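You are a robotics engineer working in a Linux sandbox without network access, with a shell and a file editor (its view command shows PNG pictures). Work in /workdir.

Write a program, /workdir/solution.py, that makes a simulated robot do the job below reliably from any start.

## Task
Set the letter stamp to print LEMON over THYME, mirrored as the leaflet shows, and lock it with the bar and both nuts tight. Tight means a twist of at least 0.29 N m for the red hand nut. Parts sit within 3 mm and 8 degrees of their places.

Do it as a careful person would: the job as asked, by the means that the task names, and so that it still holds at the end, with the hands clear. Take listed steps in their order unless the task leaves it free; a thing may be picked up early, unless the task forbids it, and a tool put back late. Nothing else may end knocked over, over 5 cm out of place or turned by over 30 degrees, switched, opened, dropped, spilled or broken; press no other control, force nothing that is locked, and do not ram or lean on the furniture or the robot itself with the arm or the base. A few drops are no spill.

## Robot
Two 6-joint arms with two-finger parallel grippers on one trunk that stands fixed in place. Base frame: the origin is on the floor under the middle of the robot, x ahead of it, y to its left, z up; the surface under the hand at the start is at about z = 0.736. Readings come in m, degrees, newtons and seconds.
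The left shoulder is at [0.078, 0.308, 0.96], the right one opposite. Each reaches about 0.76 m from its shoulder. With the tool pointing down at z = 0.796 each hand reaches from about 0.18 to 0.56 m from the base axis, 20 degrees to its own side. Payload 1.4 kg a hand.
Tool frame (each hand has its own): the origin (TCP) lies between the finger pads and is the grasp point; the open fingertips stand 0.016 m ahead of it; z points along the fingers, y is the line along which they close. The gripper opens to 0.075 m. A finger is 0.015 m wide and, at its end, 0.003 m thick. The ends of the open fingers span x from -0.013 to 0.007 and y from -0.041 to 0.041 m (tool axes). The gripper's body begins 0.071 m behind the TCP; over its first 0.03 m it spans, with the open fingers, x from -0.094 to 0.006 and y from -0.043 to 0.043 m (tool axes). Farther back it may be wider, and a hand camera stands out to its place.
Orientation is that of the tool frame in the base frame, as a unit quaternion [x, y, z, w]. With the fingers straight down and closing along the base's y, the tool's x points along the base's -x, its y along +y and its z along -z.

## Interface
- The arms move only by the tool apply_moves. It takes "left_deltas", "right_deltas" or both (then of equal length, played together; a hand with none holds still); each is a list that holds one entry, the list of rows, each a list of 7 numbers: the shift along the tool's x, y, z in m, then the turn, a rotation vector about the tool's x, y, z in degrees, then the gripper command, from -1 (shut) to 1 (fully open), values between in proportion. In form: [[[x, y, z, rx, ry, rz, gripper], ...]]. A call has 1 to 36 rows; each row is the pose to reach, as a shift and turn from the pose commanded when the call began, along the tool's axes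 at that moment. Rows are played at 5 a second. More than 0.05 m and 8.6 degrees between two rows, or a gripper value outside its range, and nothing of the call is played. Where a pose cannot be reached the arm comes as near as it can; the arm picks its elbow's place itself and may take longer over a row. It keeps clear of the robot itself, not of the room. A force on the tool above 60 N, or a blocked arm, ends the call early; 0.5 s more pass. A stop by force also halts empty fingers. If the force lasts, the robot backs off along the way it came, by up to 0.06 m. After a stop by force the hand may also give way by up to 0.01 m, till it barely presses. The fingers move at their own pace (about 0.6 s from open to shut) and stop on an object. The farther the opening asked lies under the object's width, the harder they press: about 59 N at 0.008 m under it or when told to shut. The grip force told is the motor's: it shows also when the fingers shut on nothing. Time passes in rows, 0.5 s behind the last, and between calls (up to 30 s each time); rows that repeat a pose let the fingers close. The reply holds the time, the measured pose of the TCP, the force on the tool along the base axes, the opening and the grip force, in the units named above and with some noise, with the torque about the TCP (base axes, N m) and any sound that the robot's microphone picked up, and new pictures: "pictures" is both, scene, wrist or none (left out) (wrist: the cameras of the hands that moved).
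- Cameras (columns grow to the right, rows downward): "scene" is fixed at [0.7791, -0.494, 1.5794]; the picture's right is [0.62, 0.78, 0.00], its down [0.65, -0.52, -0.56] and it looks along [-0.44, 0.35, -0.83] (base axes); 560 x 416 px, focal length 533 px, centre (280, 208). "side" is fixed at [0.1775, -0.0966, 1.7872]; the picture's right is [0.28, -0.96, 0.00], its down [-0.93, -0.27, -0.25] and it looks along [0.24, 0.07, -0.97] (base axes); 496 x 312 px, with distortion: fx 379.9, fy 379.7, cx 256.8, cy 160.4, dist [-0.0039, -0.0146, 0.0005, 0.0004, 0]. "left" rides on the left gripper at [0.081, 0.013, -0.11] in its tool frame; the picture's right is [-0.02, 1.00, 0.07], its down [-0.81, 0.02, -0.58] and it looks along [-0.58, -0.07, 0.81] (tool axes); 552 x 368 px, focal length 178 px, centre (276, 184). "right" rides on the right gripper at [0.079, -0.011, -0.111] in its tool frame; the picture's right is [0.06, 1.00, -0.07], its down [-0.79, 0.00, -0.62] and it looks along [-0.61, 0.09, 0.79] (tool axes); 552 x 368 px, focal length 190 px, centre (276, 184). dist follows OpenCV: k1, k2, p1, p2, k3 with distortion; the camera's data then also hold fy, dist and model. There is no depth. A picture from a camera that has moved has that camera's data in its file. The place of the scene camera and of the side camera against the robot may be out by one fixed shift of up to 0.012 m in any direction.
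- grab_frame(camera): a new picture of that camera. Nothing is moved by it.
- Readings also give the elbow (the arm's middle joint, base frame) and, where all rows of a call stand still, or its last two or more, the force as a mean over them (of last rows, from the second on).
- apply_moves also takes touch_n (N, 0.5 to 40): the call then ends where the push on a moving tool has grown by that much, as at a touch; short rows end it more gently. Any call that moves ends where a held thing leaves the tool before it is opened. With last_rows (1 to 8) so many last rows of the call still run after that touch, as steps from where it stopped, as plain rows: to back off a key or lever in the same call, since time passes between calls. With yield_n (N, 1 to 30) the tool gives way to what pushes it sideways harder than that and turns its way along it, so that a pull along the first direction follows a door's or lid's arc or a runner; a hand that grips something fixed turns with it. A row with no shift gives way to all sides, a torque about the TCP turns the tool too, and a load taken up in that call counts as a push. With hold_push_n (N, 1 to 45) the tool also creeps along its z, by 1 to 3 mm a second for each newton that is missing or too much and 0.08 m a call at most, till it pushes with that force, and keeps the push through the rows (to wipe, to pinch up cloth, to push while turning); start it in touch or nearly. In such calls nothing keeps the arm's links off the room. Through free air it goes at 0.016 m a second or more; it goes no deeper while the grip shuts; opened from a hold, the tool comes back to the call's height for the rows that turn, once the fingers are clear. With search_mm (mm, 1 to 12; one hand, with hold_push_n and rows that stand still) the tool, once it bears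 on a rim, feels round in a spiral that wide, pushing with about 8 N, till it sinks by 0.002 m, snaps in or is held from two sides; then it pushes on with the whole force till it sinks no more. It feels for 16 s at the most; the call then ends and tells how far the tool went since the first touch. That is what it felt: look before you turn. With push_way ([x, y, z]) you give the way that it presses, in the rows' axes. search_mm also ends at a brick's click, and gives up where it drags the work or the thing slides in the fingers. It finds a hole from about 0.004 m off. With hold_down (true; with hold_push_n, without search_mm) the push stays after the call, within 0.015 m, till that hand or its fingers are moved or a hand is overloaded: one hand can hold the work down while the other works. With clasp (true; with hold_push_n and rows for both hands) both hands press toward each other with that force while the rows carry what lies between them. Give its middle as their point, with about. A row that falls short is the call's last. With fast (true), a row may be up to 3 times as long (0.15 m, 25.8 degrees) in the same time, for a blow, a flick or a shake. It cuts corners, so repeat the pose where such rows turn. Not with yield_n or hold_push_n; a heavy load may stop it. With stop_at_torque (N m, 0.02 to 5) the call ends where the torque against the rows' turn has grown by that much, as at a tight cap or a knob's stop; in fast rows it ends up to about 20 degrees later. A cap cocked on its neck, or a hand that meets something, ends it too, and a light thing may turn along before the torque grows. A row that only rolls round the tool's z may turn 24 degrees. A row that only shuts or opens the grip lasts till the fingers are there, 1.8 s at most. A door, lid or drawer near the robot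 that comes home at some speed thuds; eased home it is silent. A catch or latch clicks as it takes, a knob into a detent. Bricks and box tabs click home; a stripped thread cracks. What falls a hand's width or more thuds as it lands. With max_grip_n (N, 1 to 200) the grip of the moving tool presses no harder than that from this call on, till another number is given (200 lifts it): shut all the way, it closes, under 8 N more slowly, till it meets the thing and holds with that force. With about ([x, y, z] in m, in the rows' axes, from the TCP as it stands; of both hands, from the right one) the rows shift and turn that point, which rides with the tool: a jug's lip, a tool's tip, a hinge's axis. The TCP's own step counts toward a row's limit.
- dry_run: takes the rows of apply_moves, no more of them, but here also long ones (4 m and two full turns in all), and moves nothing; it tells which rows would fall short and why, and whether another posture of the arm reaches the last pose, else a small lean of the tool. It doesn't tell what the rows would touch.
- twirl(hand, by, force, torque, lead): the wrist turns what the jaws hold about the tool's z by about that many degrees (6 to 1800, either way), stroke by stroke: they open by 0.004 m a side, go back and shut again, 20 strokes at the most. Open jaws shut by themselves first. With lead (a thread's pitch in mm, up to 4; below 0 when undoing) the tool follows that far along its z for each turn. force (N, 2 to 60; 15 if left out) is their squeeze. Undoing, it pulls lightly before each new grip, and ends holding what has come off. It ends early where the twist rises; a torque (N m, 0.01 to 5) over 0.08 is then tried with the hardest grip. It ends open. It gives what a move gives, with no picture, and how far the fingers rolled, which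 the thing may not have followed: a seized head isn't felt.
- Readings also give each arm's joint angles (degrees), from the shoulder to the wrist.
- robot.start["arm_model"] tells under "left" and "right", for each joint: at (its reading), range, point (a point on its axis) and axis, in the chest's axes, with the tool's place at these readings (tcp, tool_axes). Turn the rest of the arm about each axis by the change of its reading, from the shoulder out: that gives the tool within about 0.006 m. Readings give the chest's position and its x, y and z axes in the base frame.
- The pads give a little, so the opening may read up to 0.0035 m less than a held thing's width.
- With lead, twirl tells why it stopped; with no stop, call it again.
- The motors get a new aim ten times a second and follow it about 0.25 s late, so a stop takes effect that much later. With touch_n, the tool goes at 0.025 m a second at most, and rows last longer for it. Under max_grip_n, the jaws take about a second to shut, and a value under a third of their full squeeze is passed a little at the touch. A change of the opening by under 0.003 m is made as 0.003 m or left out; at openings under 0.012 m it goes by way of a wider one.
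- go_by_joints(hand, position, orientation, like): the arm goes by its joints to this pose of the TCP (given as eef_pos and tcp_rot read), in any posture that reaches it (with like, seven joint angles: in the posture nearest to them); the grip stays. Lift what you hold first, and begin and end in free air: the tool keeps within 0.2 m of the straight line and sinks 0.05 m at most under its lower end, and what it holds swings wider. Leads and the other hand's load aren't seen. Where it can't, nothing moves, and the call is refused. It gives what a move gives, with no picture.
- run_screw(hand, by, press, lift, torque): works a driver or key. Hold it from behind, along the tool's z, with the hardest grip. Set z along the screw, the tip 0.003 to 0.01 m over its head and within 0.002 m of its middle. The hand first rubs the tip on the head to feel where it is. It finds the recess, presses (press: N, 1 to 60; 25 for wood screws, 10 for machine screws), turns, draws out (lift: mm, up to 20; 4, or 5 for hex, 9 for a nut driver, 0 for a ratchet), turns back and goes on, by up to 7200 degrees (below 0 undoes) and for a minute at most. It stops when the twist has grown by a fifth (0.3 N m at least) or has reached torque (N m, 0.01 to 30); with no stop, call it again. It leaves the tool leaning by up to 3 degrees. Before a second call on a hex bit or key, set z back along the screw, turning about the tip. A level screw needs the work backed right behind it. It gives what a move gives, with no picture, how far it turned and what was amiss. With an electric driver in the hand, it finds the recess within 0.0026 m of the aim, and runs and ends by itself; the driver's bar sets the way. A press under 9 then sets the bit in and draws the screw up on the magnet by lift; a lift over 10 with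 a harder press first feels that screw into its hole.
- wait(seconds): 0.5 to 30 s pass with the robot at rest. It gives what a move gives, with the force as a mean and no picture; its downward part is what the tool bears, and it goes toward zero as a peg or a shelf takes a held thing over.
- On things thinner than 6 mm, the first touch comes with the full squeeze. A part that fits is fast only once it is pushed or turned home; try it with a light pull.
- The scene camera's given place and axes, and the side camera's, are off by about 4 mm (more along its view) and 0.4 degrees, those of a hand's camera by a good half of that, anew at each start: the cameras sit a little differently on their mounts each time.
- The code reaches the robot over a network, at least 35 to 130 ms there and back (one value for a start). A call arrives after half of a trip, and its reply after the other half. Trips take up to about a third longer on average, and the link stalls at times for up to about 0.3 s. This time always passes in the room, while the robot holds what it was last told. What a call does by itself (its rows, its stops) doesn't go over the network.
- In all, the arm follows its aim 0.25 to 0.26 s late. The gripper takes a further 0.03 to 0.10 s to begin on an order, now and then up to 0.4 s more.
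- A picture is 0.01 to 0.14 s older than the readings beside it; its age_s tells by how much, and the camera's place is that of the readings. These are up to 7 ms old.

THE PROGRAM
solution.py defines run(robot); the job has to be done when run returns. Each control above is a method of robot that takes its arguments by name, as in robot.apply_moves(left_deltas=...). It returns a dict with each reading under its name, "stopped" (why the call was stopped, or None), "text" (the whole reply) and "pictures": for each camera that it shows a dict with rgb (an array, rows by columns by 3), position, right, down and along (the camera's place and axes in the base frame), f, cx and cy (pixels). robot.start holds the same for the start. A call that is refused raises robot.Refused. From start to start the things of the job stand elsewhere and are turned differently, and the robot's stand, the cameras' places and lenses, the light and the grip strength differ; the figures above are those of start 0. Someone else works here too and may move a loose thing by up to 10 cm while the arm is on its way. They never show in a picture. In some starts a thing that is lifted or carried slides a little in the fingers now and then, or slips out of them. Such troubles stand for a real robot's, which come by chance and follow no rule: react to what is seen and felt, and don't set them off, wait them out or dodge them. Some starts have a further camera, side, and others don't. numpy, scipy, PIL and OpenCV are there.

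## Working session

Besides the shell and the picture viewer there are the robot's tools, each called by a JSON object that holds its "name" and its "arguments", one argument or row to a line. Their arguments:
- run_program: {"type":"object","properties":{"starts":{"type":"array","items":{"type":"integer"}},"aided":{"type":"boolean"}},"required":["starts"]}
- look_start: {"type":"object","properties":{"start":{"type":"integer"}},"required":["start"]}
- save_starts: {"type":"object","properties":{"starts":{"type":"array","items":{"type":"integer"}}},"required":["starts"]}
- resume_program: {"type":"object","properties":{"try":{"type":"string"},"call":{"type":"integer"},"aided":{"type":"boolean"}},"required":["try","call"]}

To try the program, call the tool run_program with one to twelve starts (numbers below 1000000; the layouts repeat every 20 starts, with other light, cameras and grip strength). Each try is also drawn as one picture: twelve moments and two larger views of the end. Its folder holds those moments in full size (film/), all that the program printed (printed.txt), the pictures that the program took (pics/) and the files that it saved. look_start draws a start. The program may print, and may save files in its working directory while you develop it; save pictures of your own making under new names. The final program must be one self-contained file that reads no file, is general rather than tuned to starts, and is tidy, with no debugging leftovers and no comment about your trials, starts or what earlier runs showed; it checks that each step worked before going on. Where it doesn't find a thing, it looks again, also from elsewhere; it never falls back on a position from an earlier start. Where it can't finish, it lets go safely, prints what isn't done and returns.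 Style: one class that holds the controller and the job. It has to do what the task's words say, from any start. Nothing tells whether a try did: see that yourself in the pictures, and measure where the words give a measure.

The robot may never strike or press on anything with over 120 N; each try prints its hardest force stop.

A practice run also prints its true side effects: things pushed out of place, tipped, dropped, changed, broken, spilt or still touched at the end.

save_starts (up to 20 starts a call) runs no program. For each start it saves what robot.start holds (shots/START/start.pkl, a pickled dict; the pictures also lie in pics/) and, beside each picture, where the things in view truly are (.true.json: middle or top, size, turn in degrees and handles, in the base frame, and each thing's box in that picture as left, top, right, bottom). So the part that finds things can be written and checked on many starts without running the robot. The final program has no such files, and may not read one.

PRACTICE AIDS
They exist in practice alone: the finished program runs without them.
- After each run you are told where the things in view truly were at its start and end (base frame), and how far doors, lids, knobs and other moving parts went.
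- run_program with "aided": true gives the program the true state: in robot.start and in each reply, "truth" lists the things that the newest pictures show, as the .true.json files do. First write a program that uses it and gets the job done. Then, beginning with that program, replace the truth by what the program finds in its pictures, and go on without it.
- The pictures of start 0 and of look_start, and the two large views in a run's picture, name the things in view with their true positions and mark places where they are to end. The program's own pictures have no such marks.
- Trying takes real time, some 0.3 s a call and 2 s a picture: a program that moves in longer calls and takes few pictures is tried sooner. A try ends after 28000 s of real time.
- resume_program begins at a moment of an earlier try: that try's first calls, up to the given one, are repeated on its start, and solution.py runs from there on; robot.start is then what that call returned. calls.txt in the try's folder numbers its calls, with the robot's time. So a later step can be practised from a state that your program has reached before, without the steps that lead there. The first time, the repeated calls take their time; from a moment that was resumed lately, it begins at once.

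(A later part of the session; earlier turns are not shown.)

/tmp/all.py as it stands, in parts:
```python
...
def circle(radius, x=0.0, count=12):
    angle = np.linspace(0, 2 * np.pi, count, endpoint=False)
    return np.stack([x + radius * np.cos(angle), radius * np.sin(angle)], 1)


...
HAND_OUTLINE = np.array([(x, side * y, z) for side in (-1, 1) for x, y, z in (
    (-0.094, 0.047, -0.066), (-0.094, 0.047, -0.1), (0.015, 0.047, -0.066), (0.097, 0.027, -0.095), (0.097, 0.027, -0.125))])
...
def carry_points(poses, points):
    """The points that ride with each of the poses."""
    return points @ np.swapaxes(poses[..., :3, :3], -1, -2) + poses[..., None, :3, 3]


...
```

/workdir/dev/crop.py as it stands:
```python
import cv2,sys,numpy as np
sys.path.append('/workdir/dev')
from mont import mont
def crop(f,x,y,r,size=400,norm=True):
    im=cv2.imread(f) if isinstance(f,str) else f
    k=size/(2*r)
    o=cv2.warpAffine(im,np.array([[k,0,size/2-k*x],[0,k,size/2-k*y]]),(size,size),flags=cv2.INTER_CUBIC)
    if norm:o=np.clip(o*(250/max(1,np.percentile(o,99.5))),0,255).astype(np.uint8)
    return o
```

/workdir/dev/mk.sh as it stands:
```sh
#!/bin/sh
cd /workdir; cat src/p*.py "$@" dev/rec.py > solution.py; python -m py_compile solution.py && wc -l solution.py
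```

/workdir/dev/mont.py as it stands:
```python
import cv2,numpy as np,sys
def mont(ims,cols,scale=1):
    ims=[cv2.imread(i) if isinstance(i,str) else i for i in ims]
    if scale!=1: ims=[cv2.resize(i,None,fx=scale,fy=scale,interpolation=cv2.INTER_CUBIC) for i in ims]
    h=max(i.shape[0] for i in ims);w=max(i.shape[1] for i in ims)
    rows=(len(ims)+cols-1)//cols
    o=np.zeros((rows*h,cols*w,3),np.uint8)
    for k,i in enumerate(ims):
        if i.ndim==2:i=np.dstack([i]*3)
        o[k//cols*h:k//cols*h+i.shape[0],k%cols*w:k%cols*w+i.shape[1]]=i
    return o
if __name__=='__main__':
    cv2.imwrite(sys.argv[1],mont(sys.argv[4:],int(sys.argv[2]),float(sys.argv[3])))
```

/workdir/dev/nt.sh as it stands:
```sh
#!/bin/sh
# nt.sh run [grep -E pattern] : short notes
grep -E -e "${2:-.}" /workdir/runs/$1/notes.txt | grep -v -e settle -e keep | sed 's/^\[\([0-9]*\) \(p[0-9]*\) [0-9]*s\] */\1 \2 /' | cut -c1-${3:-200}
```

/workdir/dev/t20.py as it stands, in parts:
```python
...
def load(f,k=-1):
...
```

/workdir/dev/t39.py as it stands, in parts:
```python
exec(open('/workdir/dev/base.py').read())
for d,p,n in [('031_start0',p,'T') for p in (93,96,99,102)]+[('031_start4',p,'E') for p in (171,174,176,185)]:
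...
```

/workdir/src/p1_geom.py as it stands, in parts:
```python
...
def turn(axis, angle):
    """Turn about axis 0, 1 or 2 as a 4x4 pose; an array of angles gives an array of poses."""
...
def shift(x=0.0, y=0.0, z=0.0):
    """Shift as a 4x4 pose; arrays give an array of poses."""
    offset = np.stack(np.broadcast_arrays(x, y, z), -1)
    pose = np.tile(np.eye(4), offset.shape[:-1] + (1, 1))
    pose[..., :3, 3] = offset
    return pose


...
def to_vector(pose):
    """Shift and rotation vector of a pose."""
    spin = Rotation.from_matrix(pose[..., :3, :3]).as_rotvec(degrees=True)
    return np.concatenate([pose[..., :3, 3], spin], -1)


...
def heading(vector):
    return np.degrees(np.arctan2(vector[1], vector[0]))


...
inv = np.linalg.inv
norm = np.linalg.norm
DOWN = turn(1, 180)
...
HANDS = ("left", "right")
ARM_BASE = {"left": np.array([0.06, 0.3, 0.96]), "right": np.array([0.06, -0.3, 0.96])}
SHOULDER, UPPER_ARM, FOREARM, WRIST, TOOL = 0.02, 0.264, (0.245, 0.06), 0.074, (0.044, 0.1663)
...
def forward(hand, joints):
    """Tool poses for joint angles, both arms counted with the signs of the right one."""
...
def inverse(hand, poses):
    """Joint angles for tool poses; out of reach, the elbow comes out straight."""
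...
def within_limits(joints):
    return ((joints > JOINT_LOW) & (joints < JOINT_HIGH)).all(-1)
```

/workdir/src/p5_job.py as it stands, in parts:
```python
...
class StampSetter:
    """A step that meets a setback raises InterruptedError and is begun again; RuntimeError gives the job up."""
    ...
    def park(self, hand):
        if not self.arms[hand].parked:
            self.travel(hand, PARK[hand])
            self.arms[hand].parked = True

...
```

```bash
cd /workdir && for s in 0 1 5; do echo "== $s"; sh dev/nt.sh 032_start$s "SETB|FITTED|TIGHT|berth|plan|DROP|GAVE|things" 170; done
```

```text
== 0
65 p34 things stamp:2.70(-6,6,-6;2) A:1.51(-11,6,-2;-0) bar:1.41(-8,4,10;-0) E:1.27(-8,6,-1;-1) M:1.23(-7,7,3;1) Y:1.11(-11,9,1;2) T:1.09(-8,5,2;2) E:1.04(-5,4,1;-0) L:0.
65 p34 berth 10.97 work [6.3] [0.35 -0.11] -70 from [0.44 -0.16] 14.57 right 44 [L]
67 p35 berth 10.97 work [6.3] [0.35 -0.11] -70 from [0.44 -0.16] 14.57 right 44 [L]
67 p35 plan L right cost 4.09 take 0 grip 66 slack 0 tilt 0.01 [0.33 -0.48]
86 p40 berth 8.17 work [6.3] [0.35 -0.11] -70 from [0.44 -0.16] 14.57 right 44 []
100 p43 berth 2.23 work [6.2] [0.35 -0.11] -69.71 from [0.35 -0.11] -69.71 None 0 []
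100 p43 plan L right cost 0.09 take 0 grip 47 slack 0 tilt 0.13 direct
126 p49 FITTED [L 33 17 24] true [-0.5, -0.1, 0.5] yaw -1 tilt 0
128 p50 plan E right cost 0.09 take 0 grip 47 slack 0 tilt 0.01 direct
153 p56 FITTED [E 16.5 17 24] true [0.7, -0.1, 0.5] yaw 0 tilt 0
155 p57 plan M right cost 0.1 take 0 grip 47 slack 0 tilt 0.01 direct
182 p63 FITTED [M 0 17 24] true [0.2, 0.0, 0.5] yaw 0 tilt 0
184 p64 plan O right cost 0.57 take 0.48 grip 47 slack 0 tilt 0.02 direct
211 p70 FITTED [O -16.5 17 24] true [0.9, 0.1, 0.5] yaw 0 tilt 0
216 p72 plan N left cost 4.33 take 0.12 grip 7 slack 0 tilt 19.99 [0.25 0.07]
235 p77 plan N right cost 0.09 take 0 grip 47 slack 0 tilt 0.26 direct
239 p78 SETBACK out of reach
240 p78 plan N left cost 0.38 take 0.03 grip 10 slack 0 tilt 10.07 direct
266 p84 FITTED [N -33 17 24] true [0.0, -0.4, 0.5] yaw -179 tilt 0
269 p85 plan T right cost 0.09 take 0 grip 47 slack 0 tilt 0.01 direct
298 p91 FITTED [T 33 -17 24] true [0.6, -0.5, 0.5] yaw -2 tilt 0
302 p92 plan H right cost 0.1 take 0 grip 47 slack 0 tilt 0 direct
332 p98 FITTED [H 16.5 -17 24] true [-0.2, -0.7, 0.5] yaw 0 tilt 0
335 p99 plan Y left cost 2.16 take 0.27 grip 12 slack 0 tilt 30 direct
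352 p104 SETBACK the stamp was not in its place
363 p106 plan Y right cost 0.09 take 0 grip 47 slack 0 tilt 0.55 direct
393 p112 FITTED [Y 0 -17 24] true [0.2, -0.4, 0.5] yaw -1 tilt 0
396 p113 plan M right cost 0.09 take 0 grip 47 slack 0 tilt 0.01 direct
425 p119 FITTED [M -16.5 -17 24] true [-0.9, -0.3, 0.5] yaw -1 tilt 0
427 p120 plan E right cost 5.05 take 0.69 grip 69 slack 0 tilt 29.99 [0.39 -0.45]
436 p122 SETBACK out of reach
437 p122 SETBACK out of reach
438 p122 SETBACK out of reach
439 p122 SETBACK out of reach
440 p122 SETBACK out of reach
441 p122 SETBACK out of reach
442 p122 SETBACK out of reach
443 p122 SETBACK out of reach
444 p122 SETBACK out of reach
445 p122 SETBACK out of reach
446 p122 SETBACK out of reach
447 p122 SETBACK out of reach
448 p122 SETBACK out of reach
449 p122 SETBACK out of reach
449 p122 GAVE UP there were too many setbacks
== 1
65 p34 things stamp:3.51(-6,2,-6;0) M:1.64(-11,7,7;0) nut:1.58(-9,1,0;1) bar:1.57(-7,1,4;0) A:1.36(-6,4,2;-0) nut:1.21(-7,1,2;0) L:1.21(-8,5,9;-0) H:1.17(-4,4,-7;1) N:0.9
65 p34 berth 15.64 work [19.6] [0.51 -0.12] 97.04 from [0.51 -0.12] 97.04 None 0 []
70 p36 plan L right cost 0.1 take 0 grip 47 slack 0 tilt 0.01 direct
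96 p42 FITTED [L 33 17 24] true [0.1, -0.3, 0.6] yaw -1 tilt 0
98 p43 plan E right cost 4.39 take 2.86 grip 49 slack 10 tilt 19.99 direct
124 p49 FITTED [E 16.5 17 24] true [-0.2, -0.1, 0.6] yaw -1 tilt 0
126 p50 plan M left cost 8.22 take 3.28 grip 14 slack -10 tilt 50.03 [0.36 0.08]
146 p55 plan M right cost 0.31 take 0.22 grip 47 slack 0 tilt 0.93 direct
172 p61 FITTED [M 0 17 24] true [0.4, -0.5, 0.6] yaw 0 tilt 0
227 p84 plan ? left cost 5.6 take 0.47 grip 42 slack 0 tilt 40 [0.4 0.08]
231 p85 SETBACK a part was not in its place
235 p87 plan O left cost 4.1 take 0 grip 47 slack 0 tilt 0.03 [0.4 0.08]
253 p92 plan O right cost 0.1 take 0 grip 47 slack 0 tilt 0.33 direct
281 p98 FITTED [O -16.5 17 24] true [0.2, 0.6, 0.6] yaw 0 tilt 0
283 p99 plan N right cost 4.66 take 0.3 grip 31 slack 0 tilt 30.01 [0.4 -0.52]
301 p104 plan N right cost 0.09 take 0 grip 47 slack 0 tilt 0.18 direct
327 p110 FITTED [N -33 17 24] true [-0.1, 0.2, 0.6] yaw 1 tilt 0
330 p111 plan T left cost 5.37 take 0.77 grip 13 slack 0 tilt 39.99 [0.4 0.08]
350 p116 plan T right cost 0.13 take 0 grip 47 slack 0 tilt 1.08 direct
378 p122 FITTED [T 33 -17 24] true [0.4, 0.4, 0.6] yaw 0 tilt 0
382 p124 plan H right cost 1.33 take 0.71 grip 11 slack 0 tilt 20.01 direct
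419 p132 FITTED [H 16.5 -17 24] true [-0.5, 0.1, 0.6] yaw -180 tilt 0
421 p133 plan Y right cost 0.19 take 0 grip 47 slack 0 tilt 0.02 direct
448 p139 FITTED [Y 0 -17 24] true [0.6, -0.5, 0.6] yaw -1 tilt 0
451 p140 plan M right cost 0.93 take 0.32 grip 11 slack 0 tilt 19.99 direct
490 p148 FITTED [M -16.5 -17 24] true [-0.4, 0.9, 0.6] yaw 0 tilt 0
490 p148 plan E right cost 0.76 take 0.12 grip 11 slack 0 tilt 20 direct
518 p154 FITTED [E -33 -17 24] true [-0.6, 1.0, 0.6] yaw -2 tilt 0
518 p154 berth 6.17 work [1.6] [0.42 -0.04] 110 from [0.52 -0.13] 89.33 right 136 [nut]
520 p155 berth 6.17 work [1.6] [0.42 -0.04] 110 from [0.52 -0.13] 89.33 right 136 [nut]
520 p155 plan nut left cost 4 take 0 grip 15 slack 0 tilt 0 [0.4 0.12]
542 p160 berth 3.37 work [1.6] [0.42 -0.04] 110 from [0.52 -0.13] 89.33 right 136 []
559 p164 plan bar right cost 4.04 take 2.05 grip 58 slack 0 tilt 6.98 direct
606 p176 FITTED [bar 0 0 32] true [-0.3, -0.9, -0.0] yaw 0 tilt 0
607 p176 plan nut left cost 0 take 0 grip 15 slack 0 tilt 0.19 direct
640 p184 FITTED [nut 72 0 40] true [0.8, 0.1, 5.8] yaw 128 tilt 0
640 p184 berth 31.72 work [2.8] [0.41 -0.1] 100 from [0.47 0.04] -166.16 left 20 []
767 p235 SETBACK the grip missed the nut
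773 p236 SETBACK the stamp was not in its place
783 p239 SETBACK the grip missed the nut
874 p278 SETBACK row 16 steps farther than a row can; nothing moved
877 p278 berth 5.09 work [2.5] [0.41 -0.07] 100 from [0.44 -0.08] 93.74 right 5 []
886 p281 SETBACK the stamp was not in its place
886 p281 berth 5.69 work [2.5] [0.41 -0.07] 100 from [0.45 -0.07] 89.28 left 21 []
972 p306 TIGHT 0.45 true [0.6, 0.9, 0.8] yaw 39 tilt 0[(-70.0, 0)][]
978 p307 plan nut right cost 4.12 take 0.06 grip 21 slack 0 tilt 14 [0.4 -0.38]
1001 p312 plan nut right cost 0 take 0 grip 15 slack 0 tilt 0.67 direct
1031 p320 FITTED [nut -72 0 40] true [-0.6, 0.5, 5.8] yaw 121 tilt 0
1031 p320 berth 29 work [0.5] [0.5 -0.13] 100 from [0.38 -0.2] -163.69 right 18 []
1151 p352 TIGHT 0.43 true [0.1, 0.5, 0.8] yaw 40 tilt 0[(-73.0, 0)][]
== 5
65 p34 things stamp:4.10(-14,-5,-0;-1) nut:2.08(-15,-1,8;0) A:2.01(-11,-3,5;-1) bar:1.83(-15,-3,17;-1) T:1.51(-17,-7,8;-1) M:1.41(-16,-4,12;-1) M:1.06(-12,-5,10;0) nut:0.
65 p34 berth 8.17 work [12.2] [0.4 -0.2] -91.71 from [0.4 -0.2] -91.71 None 0 []
67 p35 plan L right cost 2.37 take 1.21 grip 49 slack 0 tilt 20 direct
90 p41 FITTED [L 33 17 24] true [-0.2, -1.1, -0.5] yaw 0 tilt 0
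92 p42 plan E left cost 4.62 take 0.27 grip 31 slack 0 tilt 30 [0.28 -0.01]
111 p47 plan E right cost 0.09 take 0 grip 47 slack 0 tilt 0.76 direct
138 p53 FITTED [E 16.5 17 24] true [0.1, 0.2, -0.5] yaw 0 tilt 0
140 p54 plan M right cost 0.09 take 0 grip 47 slack 0 tilt 0 direct
162 p60 FITTED [M 0 17 24] true [-0.3, -0.1, -0.5] yaw 0 tilt 0
242 p94 GAVE UP the ? is out of reach
```

```bash
cd /workdir && cat > dev/lg.py <<'EOF'
# lg.py RUN call [call...] : prints the text of these replies (short)
import sys,pickle,re,numpy as np
L=pickle.load(open(f'/workdir/runs/{sys.argv[1]}/log.pkl','rb'))
for c in sys.argv[2:]:
    n,kw,o=L[int(c)];t=o.get('text','')
    keep=[l for l in t.split('\n') if not re.match(r'(left|right|chest|t:)',l)]
    hs=[h for h in('left','right') if h+'_deltas' in kw]
    print(c,n,{k:(len(v[0]) if 'deltas' in k else v) for k,v in kw.items()},'|',' '.join(keep)[:420],[(o[h+'_eef_pos'],o[h+'_joint angles'],o[h+'_opening'],o[h+'_ft_force']) for h in hs])
EOF
python dev/lg.py 032_start0 238 239 435 436 437 438; cat dev/base.py | head -40
```

```text
238 grab_frame {'camera': 'right'} | taken []
239 apply_moves {'right_deltas': 5, 'fast': True} |  [([0.2589, 0.0838, 0.8119], [67.3, 46.9, 0.0, 77.2, 53.9, 90.2, -51.8], 0.038, [-0.1, -0.8, 2.7])]
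435 apply_moves {'right_deltas': 2, 'fast': True} |  [([0.3256, -0.3291, 0.7691], [-6.6, 9.0, 0.0, 158.5, -20.6, 88.7, -2.7], 0.0116, [1.5, 0.1, 4.0])]
436 apply_moves {'right_deltas': 6, 'fast': True} |  [([0.317, -0.3279, 0.7695], [-6.5, 7.5, 0.0, 159.3, -18.7, 88.7, -2.7], 0.0116, [0.5, -0.7, -0.3])]
437 apply_moves {'right_deltas': 6, 'fast': True} |  [([0.3169, -0.3279, 0.7695], [-6.5, 7.5, 0.0, 159.3, -18.7, 88.7, -2.7], 0.0116, [0.9, -1.1, -0.4])]
438 apply_moves {'right_deltas': 6, 'fast': True} |  [([0.3169, -0.3279, 0.7695], [-6.5, 7.5, 0.0, 159.3, -18.7, 88.7, -2.7], 0.0116, [0.4, -0.6, -0.8])]
import os;os.environ['OMP_NUM_THREADS']='1';os.environ['OPENBLAS_NUM_THREADS']='1'
import glob,pickle,sys,time
_s=''.join(open(_f).read() for _f in sorted(glob.glob('/workdir/src/p*.py')));open('/tmp/all.py','w').write(_s);exec(compile(_s,'/tmp/all.py','exec'))
sys.path.append('/workdir/dev')
from mont import mont
from crop import crop
cv2.setNumThreads(1)
np.set_printoptions(precision=2,suppress=True,linewidth=200)
def meas(o,h):
    T=shift(*o[h+'_eef_pos']);T[:3,:3]=Rotation.from_quat(o[h+'_tcp_rot']).as_matrix();return T
def show(l,size=None,m=None):
    im=(255*(l/(m or np.percentile(l,99.5))).clip(0,1)**(1/2.2)).astype(np.uint8)[...,::-1]
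    if size: k=size/max(im.shape);im=cv2.resize(im,None,fx=k,fy=k,interpolation=cv2.INTER_CUBIC)
    return np.ascontiguousarray(im)
def tname(t):
    n=t['name'];return 'stamp' if 'stamp block' in n else 'nut' if 'nut' in n else 'bar' if 'bar' in n else n[7].upper() if 'block' in n else 'mat'
def label(im,s): cv2.putText(im,s,(2,12),0,.42,(255,0,0),1);return im
class End(BaseException): pass
class Replay:
    class Refused(Exception): pass
    def __init__(s,d,stop=None):
        s.d=d if '/' in d else '/workdir/runs/'+d;s.log=pickle.load(open(s.d+'/log.pkl','rb'))[:stop];s.k=0;s.np=-1;s.N=sorted({int(os.path.basename(f).split('_')[0]) for f in glob.glob(s.d+'/pics/*.png')});s.start=s.next('start',{})
    def next(s,n,kw):
        if s.k>=len(s.log): raise End('log ended')
        m,k,o=s.log[s.k]
        if m!=n or set(k)!=set(kw) or k.get('camera')!=kw.get('camera'): raise End(f'diverged at {s.k}: {m} {list(k)} vs {n} {list(kw)}')
        s.k+=1;o=dict(o)
        if o['pictures']:
            s.np+=1;o['pictures']={c:dict(p,rgb=cv2.imread(f'{s.d}/pics/{s.N[s.np]:03d}_{c}.png')[...,::-1]) for c,p in o['pictures'].items()}
        return o
    def __getattr__(s,n): return lambda **kw:s.next(n,kw)
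QUIET=False
def note(*a):
    if not QUIET: print(*[np.round(x,2).tolist() if isinstance(x,(float,np.ndarray,np.floating)) else x for x in a])
def versus(*a): return ''
def keep(*a): pass
def snap(*a): pass
def restore(*a): return False
def seated(*a): return ''
def states(d):
```

```bash
cd /workdir && python - <<'EOF'
import pickle,re,collections
C=collections.Counter()
for s in range(8):
    L=pickle.load(open(f'runs/032_start{s}/log.pkl','rb'))
    for n,kw,o in L:
        for l in o.get('text','').split('\n'):
            if not re.match(r'(left|right|chest|t:)',l): C[re.sub(r'[-\d.]+','#',l)[:230]]+=1
for k,v in C.most_common(): print(v,k)
EOF
```

```text
2136 taken
3 stopped in row # (left hand): the torque grew by the amount asked; the commanded pose is now the measured one
1 stopped in row # (right hand): the torque grew by the amount asked; the commanded pose is now the measured one
1 stopped in row # (right hand): the held thing left the tool; the commanded pose is now the measured one
```

```bash
cd /workdir && sed -n 40,80p dev/base.py; python - <<'EOF'
exec(open('dev/base.py').read())
import re
L=pickle.load(open(f'runs/032_start0/log.pkl','rb'))
for c in (239,436,437):
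    n,kw,o=L[c]
    print([l for l in o['text'].split('\n') if 'reach' in l], o['stopped'])
    print(np.array(kw['right_deltas'][0])*[1000,1000,1000,1,1,1,1])
for s in range(8):
    L=pickle.load(open(f'runs/032_start{s}/log.pkl','rb'))
    for c,(n,kw,o) in enumerate(L):
        if 'out of reach' in o.get('text','') and not (s==0 and c>437):
            h='left' if 'left_deltas' in kw else 'right'
            print(s,c,[l[:250] for l in o['text'].split('\n') if 'reach' in l],o[h+'_joint angles'],o[h+'_eef_pos'])
EOF
```

```text
def states(d):
    F=open(f'/workdir/runs/{d}/states.pkl','rb');S=[]
    try:
        while 1:S.append(pickle.load(F))
    except EOFError: return S
def at(d,call):
    """controller with the last state kept before that call, whose next robot call is number `call`"""
    J=StampSetter.__new__(StampSetter);vars(J).update([s for c,s in states(d) if c<call][-1]);R=J.robot=Replay(d)
    R.k=call;R.np=sum(bool(l[2]['pictures']) for l in R.log[:call])-1;J.reply=[l[2] for l in R.log[:call] if l[0]!='grab_frame'][-1];return J
def pic(d,p):
    """controller, view and truth at picture number p"""
    L=pickle.load(open(f'/workdir/runs/{d}/log.pkl','rb'));k=[k for k,l in enumerate(L) if l[2]['pictures']][p];J=at(d,k)
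    return J,J.look(L[k][1]['camera']),L[k][2].get('truth')
def truepose(t): return shift(*t['centre'][:2],t['foot_top_z'][0])@turn(2,t['yaw'])
def pair(m,s='',size=300):
    a,b,u=m.debug;k=np.percentile(a,99.5);ims=[]
    for x in (a,b*(0.3+0.7*u[...,None])):
        im=np.zeros((size,size,3),np.uint8);y=show(x,size,k)[:size,:size];im[:y.shape[0],:y.shape[1]]=y;ims.append(im)
    return label(np.hstack(ims),s)
["right hand out of reach, approached as far as the arm can: row 3 (row 3: the arm would meet the robot's body; short by 0.006 m and 0.0 degrees)"] None
[[-1.12 -3.55  3.58  0.8  -0.09  1.    0.02]
 [-2.29 -3.97 11.58  0.96 -0.19  0.91  0.02]
 [-2.92 -3.44 21.34  0.91 -0.12  0.81  0.02]
 [-2.82 -2.21 29.14  0.68  0.09  0.72  0.02]
 [-2.57 -1.47 32.08  0.52  0.22  0.68  0.02]]
["right hand out of reach, approached as far as the arm can: row 2 (row 2: the arm would meet the robot's body; short by 0.014 m and 1.0 degrees)"] None
[[  8.67   0.22  -7.11   0.08   1.83   0.01  -1.  ]
 [  5.14   0.36 -18.96   0.04   2.64   0.04  -1.  ]
 [ -4.61   0.3  -34.02   0.04   2.58   0.03  -1.  ]
 [-17.58   0.06 -48.34   0.08   1.76   0.01  -1.  ]
 [-29.97  -0.26 -58.28   0.14   0.47  -0.02  -1.  ]
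 [-35.55  -0.44 -61.76   0.18  -0.24  -0.04  -1.  ]]
["right hand out of reach, approached as far as the arm can: row 1 (row 1: the arm would meet the robot's body; short by 0.011 m and 3.0 degrees)"] None
[[  8.11   0.55  -6.93  -0.12   2.58   0.06  -1.  ]
 [  4.7    0.67 -18.8   -0.16   3.39   0.08  -1.  ]
 [ -4.9    0.57 -33.81  -0.16   3.31   0.08  -1.  ]
 [-17.68   0.29 -48.06  -0.12   2.48   0.06  -1.  ]
 [-29.89  -0.07 -57.92  -0.06   1.2    0.03  -1.  ]
 [-35.4   -0.25 -61.36  -0.02   0.49   0.01  -1.  ]]
0 239 ["right hand out of reach, approached as far as the arm can: row 3 (row 3: the arm would meet the robot's body; short by 0.006 m and 0.0 degrees)"] [67.3, 46.9, 0.0, 77.2, 53.9, 90.2, -51.8] [0.2589, 0.0838, 0.8119]
0 436 ["right hand out of reach, approached as far as the arm can: row 2 (row 2: the arm would meet the robot's body; short by 0.014 m and 1.0 degrees)"] [-6.5, 7.5, 0.0, 159.3, -18.7, 88.7, -2.7] [0.317, -0.3279, 0.7695]
0 437 ["right hand out of reach, approached as far as the arm can: row 1 (row 1: the arm would meet the robot's body; short by 0.011 m and 3.0 degrees)"] [-6.5, 7.5, 0.0, 159.3, -18.7, 88.7, -2.7] [0.3169, -0.3279, 0.7695]
```

View /workdir/runs/032_start0/film.png

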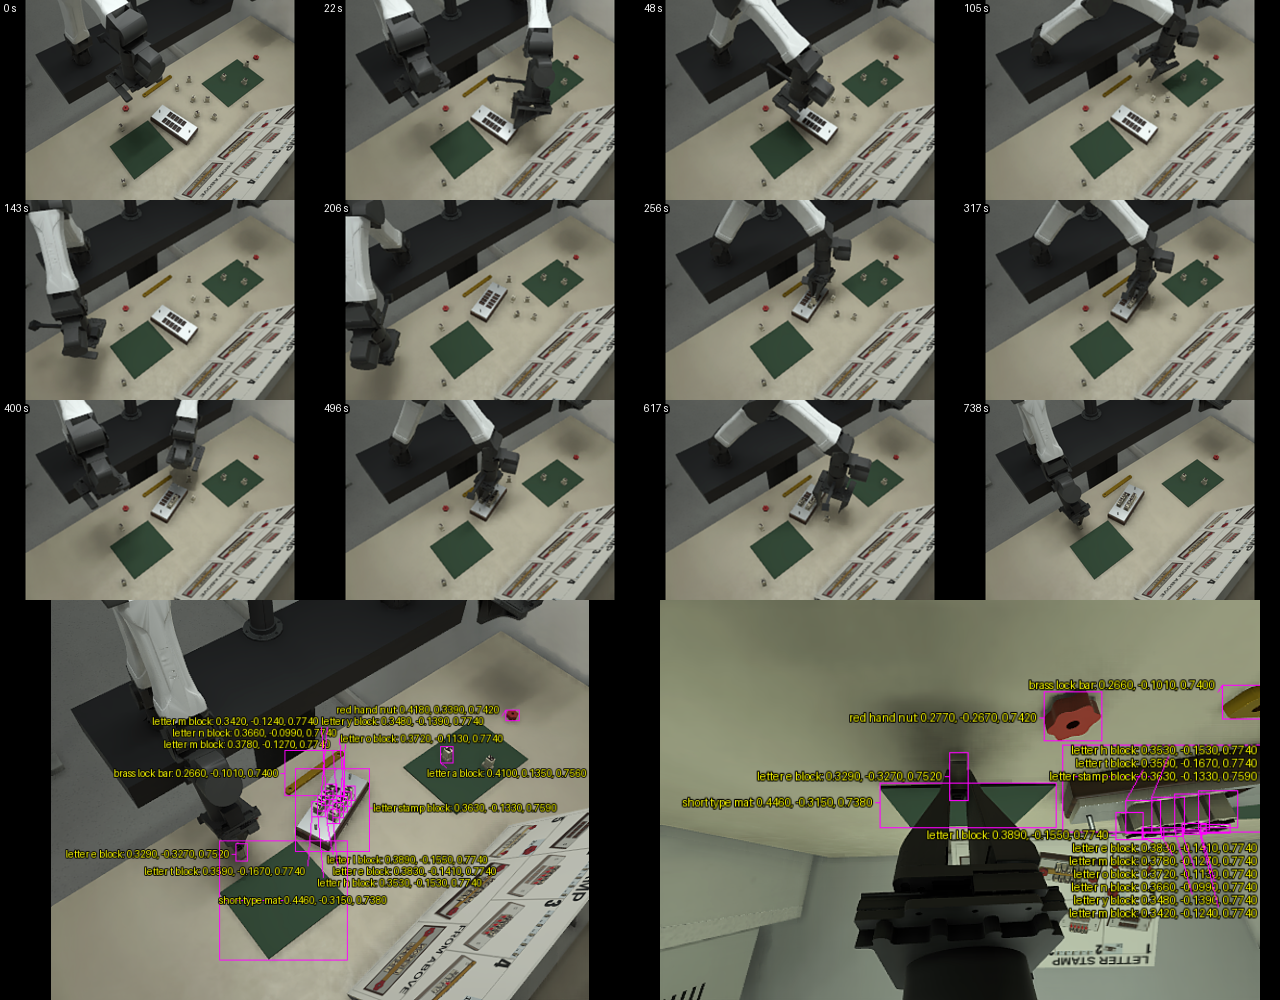

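```bash
cd /workdir && cat > /tmp/probe.py <<'EOF'

def run(robot):
    import pickle
    J=StampSetter(robot)
    for h in HANDS: J.park(h)
    rng=np.random.default_rng(int(robot.start['left_eef_pos'][0]*1e4));out=[]
    h='right' if rng.random()<.5 else 'left';s=np.sign(ARM_BASE[h][1])
    while len(out)<1500:
        p=np.array([rng.uniform(.14,.42),s*rng.uniform(-.2,.55),rng.uniform(.75,.92)])
        P=shift(*p)@turn(2,heading(p-ARM_BASE[h]))@turn(1,rng.uniform(-50,35))@turn(0,rng.uniform(-35,35))@turn(2,rng.uniform(-110,110))@DOWN
        q=inverse(h,P)
        if not within_limits(q) or norm((forward(h,q)-P)[:3,3])>1e-3: continue
        try: o=robot.r.dry_run(**{h+'_deltas':[[[*to_vector(inv(J.arms[h].aim)@P).tolist(),0]]]})
        except robot.Refused as e: o={'text':'REFUSED '+str(e)}
        out.append((h,P,o['text']))
    pickle.dump(out,open('dry.pkl','wb'))
EOF
sh dev/mk.sh /tmp/probe.py
```

```text
1926 solution.py
```

{"name": "run_program", "arguments": {
  "starts": [0,1],
  "aided": true
}}

```text
start 0: the program ran to its end; ended at 156 s after 1504 calls; force stops 0; side effects: none; picture: runs/033_start0/film.png
truly, at the start (base frame, m): letter stamp block middle [0.448, -0.168, 0.759], turned 13.0 degrees; letter l block middle [0.328, -0.05, 0.752], turned 63.0 degrees; letter e block middle [0.446, 0.005, 0.752], turned -38.0 degrees; letter m block middle [0.471, -0.073, 0.752], turned 161.0 degrees; letter o block middle [0.52, -0.031, 0.752], turned 110.0 degrees; letter n block middle [0.423, 0.264, 0.756], turned 131.0 degrees; letter t block middle [0.41, -0.036, 0.752], turned -160.0 degrees; letter h block middle [0.328, 0.016, 0.752], turned -36.0 degrees; letter y block middle [0.556, 0.106, 0.752], turned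 -44.0 degrees; letter m block middle [0.509, -0.432, 0.752], turned -114.0 degrees; letter e block middle [0.339, -0.328, 0.752], turned 88.0 degrees; brass lock bar middle [0.266, -0.101, 0.74], turned -86.0 degrees; red hand nut middle [0.418, 0.339, 0.742], turned 141.0 degrees; red hand nut middle [0.277, -0.267, 0.742], turned 25.0 degrees; short type mat middle [0.446, -0.315, 0.738], turned -90.0 degrees; letter r block middle [0.48, 0.185, 0.756], turned -88.0 degrees
truly, at the end (base frame, m): letter stamp block middle [0.448, -0.168, 0.759], turned 13.0 degrees; letter l block middle [0.328, -0.05, 0.752], turned 63.0 degrees; letter e block middle [0.446, 0.005, 0.752], turned -38.0 degrees; letter m block middle [0.471, -0.073, 0.752], turned 161.0 degrees; letter o block middle [0.52, -0.031, 0.752], turned 110.0 degrees; letter n block middle [0.423, 0.264, 0.756], turned 131.0 degrees; letter t block middle [0.41, -0.036, 0.752], turned -160.0 degrees; letter h block middle [0.328, 0.016, 0.752], turned -36.0 degrees; letter y block middle [0.556, 0.106, 0.752], turned -44.0 degrees; letter m block middle [0.509, -0.432, 0.752], turned -114.0 degrees; letter e block middle [0.339, -0.328, 0.752], turned 88.0 degrees; brass lock bar middle [0.266, -0.101, 0.74], turned -86.0 degrees; red hand nut middle [0.418, 0.339, 0.742], turned 141.0 degrees; red hand nut middle [0.277, -0.267, 0.742], turned 25.0 degrees; short type mat middle [0.446, -0.315, 0.738], turned -90.0 degrees; letter a block middle [0.41, 0.135, 0.756], turned -95.0 degrees

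start 1: the program ran to its end; ended at 92 s after 1504 calls; force stops 0; side effects: none; picture: runs/033_start1/film.png
truly, at the start (base frame, m): letter stamp block middle [0.513, -0.127, 0.756], turned -83.0 degrees; letter l block middle [0.358, 0.071, 0.748], turned -57.0 degrees; letter e block middle [0.573, -0.059, 0.748], turned 173.0 degrees; letter m block middle [0.655, -0.066, 0.748], turned -19.0 degrees; letter o block middle [0.446, 0.213, 0.752], turned 115.0 degrees; letter n block middle [0.646, -0.179, 0.748], turned -73.0 degrees; letter t block middle [0.655, 0.145, 0.748], turned 25.0 degrees; letter h block middle [0.606, -0.218, 0.748], turned 144.0 degrees; letter y block middle [0.436, -0.382, 0.748], turned 170.0 degrees; letter m block middle [0.374, 0.145, 0.748], turned -4.0 degrees; letter e block middle [0.571, -0.48, 0.748], turned 22.0 degrees; brass lock bar middle [0.391, -0.112, 0.736], turned -71.0 degrees; red hand nut middle [0.389, 0.011, 0.739], turned -8.0 degrees; red hand nut middle [0.382, -0.229, 0.739], turned 73.0 degrees; letter a block middle [0.495, 0.108, 0.752], turned -85.0 degrees; long type mat middle [0.524, 0.139, 0.734], turned -79.0 degrees
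truly, at the end (base frame, m): letter stamp block middle [0.513, -0.127, 0.756], turned -83.0 degrees; letter l block middle [0.358, 0.071, 0.748], turned -57.0 degrees; letter e block middle [0.573, -0.059, 0.748], turned 173.0 degrees; letter m block middle [0.655, -0.066, 0.748], turned -19.0 degrees; letter o block middle [0.446, 0.213, 0.752], turned 115.0 degrees; letter n block middle [0.646, -0.179, 0.748], turned -73.0 degrees; letter t block middle [0.655, 0.145, 0.748], turned 25.0 degrees; letter h block middle [0.606, -0.218, 0.748], turned 144.0 degrees; letter y block middle [0.436, -0.382, 0.748], turned 170.0 degrees; letter m block middle [0.374, 0.145, 0.748], turned -4.0 degrees; letter e block middle [0.571, -0.48, 0.748], turned 22.0 degrees; brass lock bar middle [0.391, -0.112, 0.736], turned -71.0 degrees; red hand nut middle [0.389, 0.011, 0.739], turned -8.0 degrees; red hand nut middle [0.382, -0.229, 0.739], turned 73.0 degrees; short type mat middle [0.574, -0.342, 0.734], turned -87.0 degrees; letter a block middle [0.495, 0.108, 0.752], turned -85.0 degrees
```

```bash
cd /workdir && cat > dev/t40.py <<'EOF'
exec(open('/workdir/dev/base.py').read())
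import re,collections
D=sum([pickle.load(open(f'/workdir/runs/033_start{s}/dry.pkl','rb')) for s in (0,1)],[])
print(collections.Counter(h for h,P,t in D))
C=collections.Counter(re.sub(r'[-\d.]+','#',t)[:160] for h,P,t in D)
for k,v in C.most_common(8): print(v,k)
EOF
python dev/t40.py
```

```text
Counter({'right': 1500, 'left': 1500})
2314 every row is in reach
199 right hand would fall short: row # (row #: the arm would meet the robot's body; short by # m and # degrees; no clear posture reaches the last pose from here)
189 left hand would fall short: row # (row #: the arm would meet the robot's body; short by # m and # degrees; no clear posture reaches the last pose from here)
135 right hand would fall short: row # (row #: the arm would meet the robot's body; short by # m and # degrees; no clear posture reaches the last pose from here; it
129 left hand would fall short: row # (row #: the arm would meet the robot's body; short by # m and # degrees; no clear posture reaches the last pose from here; it 
14 right hand would fall short: row # (row #: the arm would meet the robot's body; short by # m and # degrees; another posture of the arm reaches the last pose)
13 left hand would fall short: row # (row #: the arm would meet the robot's body; short by # m and # degrees; another posture of the arm reaches the last pose)
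2 right hand would fall short: row # (row #: joint # at its end (# is at the shoulder); short by # m and # degrees; no clear posture reaches the last pose from he
```

```bash
cd /workdir && cat >> dev/t40.py <<'EOF'
P=np.array([p for h,p,t in D]);bad=np.array(['body' in t for h,p,t in D]);H=np.array([h for h,p,t in D])
Q=np.array([inverse(h,p) for h,p,t in D])
base=np.array([ARM_BASE[h] for h in H])
W=carry_points(P,np.array([[-TOOL[0],0,-TOOL[1]]]))[:,0]
q=Q.T
E=(shift(*base.T)@turn(2,q[0])@shift(SHOULDER)@turn(1,q[1])@shift(z=UPPER_ARM)@turn(1,q[2]-90)@shift(FOREARM[0],0,FOREARM[1]))[:,:3,3]
hx=carry_points(P,HAND_OUTLINE)[...,0].min(1)
import matplotlib
EOF
sed -i 's/^import matplotlib//' dev/t40.py; cat >> dev/t40.py <<'EOF'
im=np.full((500,1200,3),255,np.uint8)
def dot(x,y,b): cv2.circle(im,(int(x),int(y)),2,(0,0,255) if b else (0,160,0),-1)
for k in np.argsort(bad):
    dot(hx[k]*1200,480-W[k,0]*1200,bad[k])
    if hx[k]>0.15:
        dot(400+W[k,0]*1200,480-(W[k,2]-.8)*1200,bad[k])
        dot(800+hx[k]*1000,250-W[k,1]*450,bad[k])
for v in np.arange(0,.4,.05):
    cv2.putText(im,f'{v:.2f}',(int(v*1200),495),0,.35,(0,0,0));cv2.putText(im,f'{v:.2f}',(0,int(480-v*1200)),0,.35,(0,0,0))
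cv2.imwrite('/workdir/dev/a.png',im)
m=bad&(hx>.15);print(m.sum(),(~bad&(hx>.15)).sum(),(~bad&(hx<.15)).sum())
for k in np.nonzero(m)[0][np.argsort(-hx[m])][:25]: print(H[k][0],P[k,:3,3],'hx %.3f'%hx[k],carry_points(P[k],HAND_OUTLINE)[:,0].argmin()%5,'W',W[k],'E',E[k],Q[k].round())
EOF
python dev/t40.py | tail -27
```

```text
2 right hand would fall short: row # (row #: joint # at its end (# is at the shoulder); short by # m and # degrees; no clear posture reaches the last pose from he
56 1842 479
r [0.31 0.05 0.76] hx 0.182 1 W [0.18 0.06 0.87] E [0.17 0.02 0.93] [ 71.  46. 117. -13. 127. -52.]
l [0.19 0.25 0.8 ] hx 0.180 3 W [0.32 0.27 0.91] E [0.36 0.27 0.97] [ -6.  33. 127.  60. 115.  59.]
r [ 0.21 -0.15  0.78] hx 0.179 0 W [ 0.27 -0.1   0.93] E [ 0.28 -0.08  1.  ] [ 45.  29. 123.  46.  77. -58.]
r [0.23 0.01 0.75] hx 0.174 0 W [ 0.27 -0.04  0.92] E [ 0.26 -0.05  0.99] [ 51.  32. 123.  12.  56. -69.]
l [0.33 0.19 0.75] hx 0.172 4 W [0.23 0.15 0.88] E [0.2  0.17 0.95] [-43.  28. 156. -37.  43. -47.]
r [ 0.19 -0.27  0.84] hx 0.172 0 W [ 0.25 -0.24  1.  ] E [ 0.28 -0.23  1.07] [ 18.   3. 140.  57.  79. -76.]
l [0.22 0.2  0.78] hx 0.169 0 W [0.27 0.1  0.91] E [0.3  0.08 0.97] [-43.  36. 120.  57.  94.  73.]
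l [0.27 0.23 0.82] hx 0.169 1 W [0.22 0.12 0.93] E [0.24 0.1  1.  ] [-48.  21. 135.  42.  64.  68.]
l [0.32 0.34 0.76] hx 0.167 4 W [0.24 0.39 0.91] E [0.2  0.37 0.97] [ 26.  17. 163. -35. 110. -25.]
l [0.23 0.25 0.78] hx 0.166 4 W [0.21 0.19 0.94] E [0.21 0.19 1.01] [-36.   6. 155.  15.  78.  43.]
l [0.18 0.4  0.83] hx 0.165 2 W [0.27 0.41 0.97] E [0.29 0.42 1.04] [ 27.  13. 135.  53.  68. -50.]
r [ 0.22 -0.34  0.8 ] hx 0.165 4 W [ 0.22 -0.38  0.97] E [ 0.23 -0.39  1.04] [ -29.   -2.  151.   41.   63. -108.]
r [ 0.19 -0.3   0.76] hx 0.165 2 W [ 0.25 -0.4   0.89] E [ 0.28 -0.41  0.96] [-27.  30. 141.  34.  81.  44.]
r [ 0.31 -0.07  0.75] hx 0.164 4 W [ 0.26 -0.12  0.91] E [ 0.23 -0.15  0.97] [ 41.  24. 146. -25.  98.  44.]
l [0.19 0.27 0.77] hx 0.164 3 W [0.28 0.18 0.89] E [0.31 0.16 0.95] [-29.  36. 132.  43.  83.  25.]
l [0.19 0.31 0.78] hx 0.163 2 W [0.24 0.23 0.93] E [0.26 0.23 1.  ] [-20.  14. 148.  36.  86.  61.]
r [ 0.26 -0.1   0.75] hx 0.163 0 W [ 0.24 -0.06  0.92] E [ 0.25 -0.05  0.99] [ 53.  30. 124.  34.  88. -90.]
l [0.28 0.26 0.75] hx 0.162 4 W [0.3  0.36 0.89] E [0.3  0.36 0.96] [ 15.  27. 142.   9. 127.   4.]
r [ 0.23 -0.22  0.83] hx 0.162 4 W [ 0.21 -0.34  0.95] E [ 0.21 -0.34  1.03] [-14.  -6. 161.  23.  61.  68.]
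l [ 0.2  -0.06  0.78] hx 0.162 2 W [ 0.23 -0.13  0.94] E [ 0.23 -0.15  1.01] [-69.  58.  68.  67.  94.  17.]
r [ 0.2  -0.13  0.76] hx 0.161 0 W [ 0.28 -0.09  0.91] E [ 0.3  -0.06  0.97] [ 45.  38. 117.  55.  67. -88.]
r [ 0.17 -0.21  0.85] hx 0.161 3 W [ 0.31 -0.24  0.94] E [ 0.36 -0.23  1.  ] [ 14.  28. 125.  66.  76.  30.]
l [0.3  0.32 0.78] hx 0.161 4 W [0.28 0.33 0.95] E [0.25 0.33 1.02] [  8.   5. 153.  -0.  94.  -2.]
l [0.19 0.4  0.77] hx 0.160 3 W [0.28 0.45 0.9 ] E [0.31 0.47 0.97] [ 34.  33. 128.  43.  84. -20.]
r [ 0.27 -0.46  0.76] hx 0.160 4 W [ 0.3  -0.36  0.9 ] E [ 0.28 -0.35  0.97] [-14.  24. 148.  -8. 124. -19.]
```

View /workdir/dev/a.png

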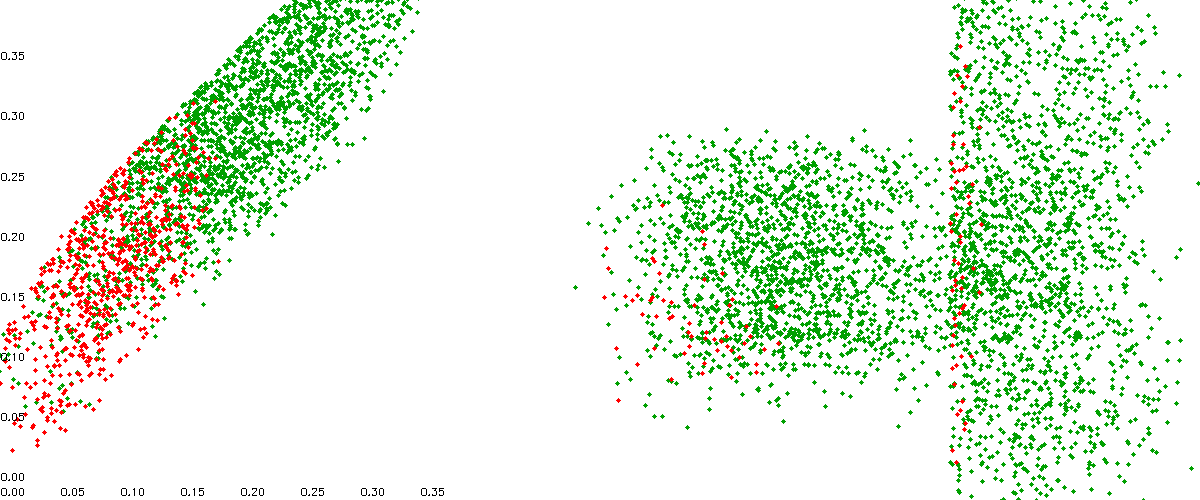

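```bash
cd /workdir && for s in 2 3; do echo "== $s"; sh dev/nt.sh 032_start$s "SETB|FITTED|TIGHT|berth|plan|DROP|GAVE" 140 | grep -v "FITTED.*0\.[0-9]\] yaw -\?[012] tilt 0" | sed 's/ grip [0-9]* slack 0//; s/ cost / /'; done
```

```text
== 2
65 p34 berth 18.37 work [13.4] [0.42 0.03] -110 from [0.58 0.15] 174.83 left 227 [bar]
67 p35 berth 18.37 work [13.4] [0.42 0.03] -110 from [0.58 0.15] 174.83 left 227 [bar]
67 p35 plan bar left 5.36 take 0 tilt 0.11 [0.38 0.48]
90 p40 berth 15.57 work [13.4] [0.42 0.03] -110 from [0.58 0.15] 174.83 left 227 []
104 p43 berth 9.38 work [13.4] [0.42 0.03] -110.09 from [0.42 0.03] -110.09 None 0 []
106 p44 plan L left 0.4 take 0.02 tilt 0.06 direct
138 p52 plan E left 1.98 take 1.36 tilt 20 direct
173 p60 FITTED [E 16.5 17 24] true [-3.4, 5.9, 6.5] yaw 173 tilt 142
175 p61 plan M left 0.18 take 0.01 tilt 0.01 direct
200 p68 plan O left 5.68 take 0.85 tilt 50.01 [0.52 0.38]
221 p74 plan O left 0.11 take 0 tilt 0.01 direct
248 p80 FITTED [O -16.5 17 24] true [0.9, -0.0, -0.5] yaw -179 tilt 0
252 p82 plan N left 0.1 take 0 tilt 0.01 direct
284 p89 plan T right 0.35 take 0.03 tilt 10.03 direct
315 p96 plan H left 0.11 take 0 tilt 0.01 direct
347 p103 plan Y left 4.63 take 0.27 tilt 30 [0.4 0.34]
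370 p108 plan Y left 0.09 take 0 tilt 0.74 direct
401 p115 plan M left 2.68 take 0.8 tilt 30.01 direct
432 p122 SETBACK a part did not go in
445 p124 plan M left 0.84 take 0.21 tilt 20.55 direct
476 p132 plan E right 4.43 take 0.12 tilt 20 [0.36 0.12]
495 p137 plan E left 0.1 take 0 tilt 0.38 direct
526 p143 plan bar left 1.37 take 1.3 tilt 14.04 direct
550 p150 SETBACK the bar did not go down
562 p152 plan bar left 1.36 take 1.3 tilt 14.53 direct
587 p159 SETBACK the bar did not go down
599 p161 plan bar left 1.37 take 1.3 tilt 14.48 direct
629 p170 SETBACK the bar did not go down
641 p172 plan bar left 1.36 take 1.3 tilt 14.42 direct
673 p181 SETBACK the bar did not go down
686 p183 plan bar left 1.36 take 1.3 tilt 14.39 direct
711 p190 SETBACK the bar did not go down
724 p192 plan bar left 1.36 take 1.3 tilt 14.48 direct
775 p207 SETBACK the bar did not go down
787 p209 plan bar left 1.36 take 1.3 tilt 14.48 direct
812 p216 SETBACK the bar did not go down
825 p218 plan bar left 1.36 take 1.3 tilt 14.49 direct
857 p227 SETBACK the bar did not go down
872 p229 plan bar left 1.36 take 1.3 tilt 14.33 direct
904 p238 SETBACK the bar did not go down
919 p240 plan bar left 1.36 take 1.3 tilt 13.86 direct
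943 p247 SETBACK the bar did not go down
957 p249 plan bar left 1.36 take 1.3 tilt 14.36 direct
980 p256 SETBACK the bar did not go down
992 p258 plan bar left 1.36 take 1.3 tilt 14.46 direct
1024 p267 SETBACK the bar did not go down
1037 p269 plan bar left 1.36 take 1.31 tilt 14.66 direct
1102 p288 SETBACK the bar did not go down
1115 p290 plan bar left 1.36 take 1.3 tilt 14.35 direct
1138 p297 SETBACK the bar did not go down
1138 p297 GAVE UP there were too many setbacks
== 3
65 p34 berth 12.91 work [16.9] [0.52 -0.18] 10.38 from [0.52 -0.18] 10.38 None 0 []
68 p35 plan L right 0.43 take 0.03 tilt 10 direct
100 p42 plan E right 0.38 take 0.03 tilt 10 direct
131 p49 plan M right 5.6 take 0.75 tilt 40 [0.46 -0.48]
151 p54 plan M right 0.37 take 0.03 tilt 9.22 direct
208 p65 SETBACK a part did not go in
221 p67 plan M right 0.38 take 0.03 tilt 9.8 direct
254 p74 plan O right 0.6 take 0.25 tilt 10 direct
285 p81 plan N right 2.49 take 2.14 tilt 9.99 direct
502 p170 plan T left 4.38 take 0 tilt 0.01 [0.34 0.08]
521 p175 plan T right 0.38 take 0.03 tilt 10.07 direct
577 p186 SETBACK a part did not go in
590 p188 plan T right 0.38 take 0.03 tilt 9.82 direct
641 p199 plan H right 111.63 take 106.79 grip 70 slack 20 tilt 40 [0.34 0.08]
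661 p204 plan H right 0.37 take 0.04 tilt 10.8 direct
690 p210 plan Y right 4.36 take 0 tilt 0 [0.5 -0.32]
710 p215 plan Y right 0.37 take 0.03 tilt 10.31 direct
741 p221 plan M right 0.38 take 0.03 tilt 10 direct
782 p230 plan E right 0.52 take 0.17 tilt 10.02 direct
822 p238 SETBACK the stamp was not in its place
835 p240 plan E right 0.37 take 0.03 tilt 10.02 direct
865 p246 berth 11.15 work [3.3] [0.38 -0.1] 90 from [0.56 -0.16] 8.79 right 135 [bar bar]
869 p248 berth 11.15 work [3.3] [0.38 -0.1] 90 from [0.56 -0.16] 8.79 right 135 [bar bar]
871 p249 berth 8.68 work [3.6] [0.38 -0.1] 90 from [0.56 -0.16] 8.79 right 135 [bar]
871 p249 plan bar right 5.36 take 0 tilt 0.04 [0.4 -0.34]
896 p254 berth 5.88 work [3.6] [0.38 -0.1] 90 from [0.56 -0.16] 8.79 right 135 []
911 p257 plan bar right 1.36 take 1.3 tilt 13.66 direct
957 p267 SETBACK the bar did not go down
970 p269 plan bar right 1.37 take 1.3 tilt 13.92 direct
1018 p279 SETBACK the bar did not go down
1030 p281 plan bar right 1.37 take 1.3 tilt 13.89 direct
1092 p295 SETBACK the bar did not go down
1105 p297 plan bar right 1.36 take 1.3 tilt 13.99 direct
1153 p307 SETBACK the bar did not go down
1165 p309 berth 3.87 work [3.6] [0.38 -0.1] 90 from [0.38 -0.12] 88.84 right 135 []
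1180 p312 plan bar right 1.36 take 1.3 tilt 13.82 direct
1227 p322 SETBACK the bar did not go down
1240 p324 plan bar right 1.37 take 1.3 tilt 13.9 direct
1291 p334 SETBACK the bar did not go down
1304 p336 plan bar right 1.36 take 1.3 tilt 13.93 direct
1356 p347 SETBACK the bar did not go down
1370 p349 berth 3.84 work [3.6] [0.38 -0.1] 90 from [0.39 -0.12] 88.25 right 135 []
1387 p352 plan bar right 1.36 take 1.3 tilt 13.98 direct
1438 p362 SETBACK the bar did not go down
1438 p362 GAVE UP there were too many setbacks
```

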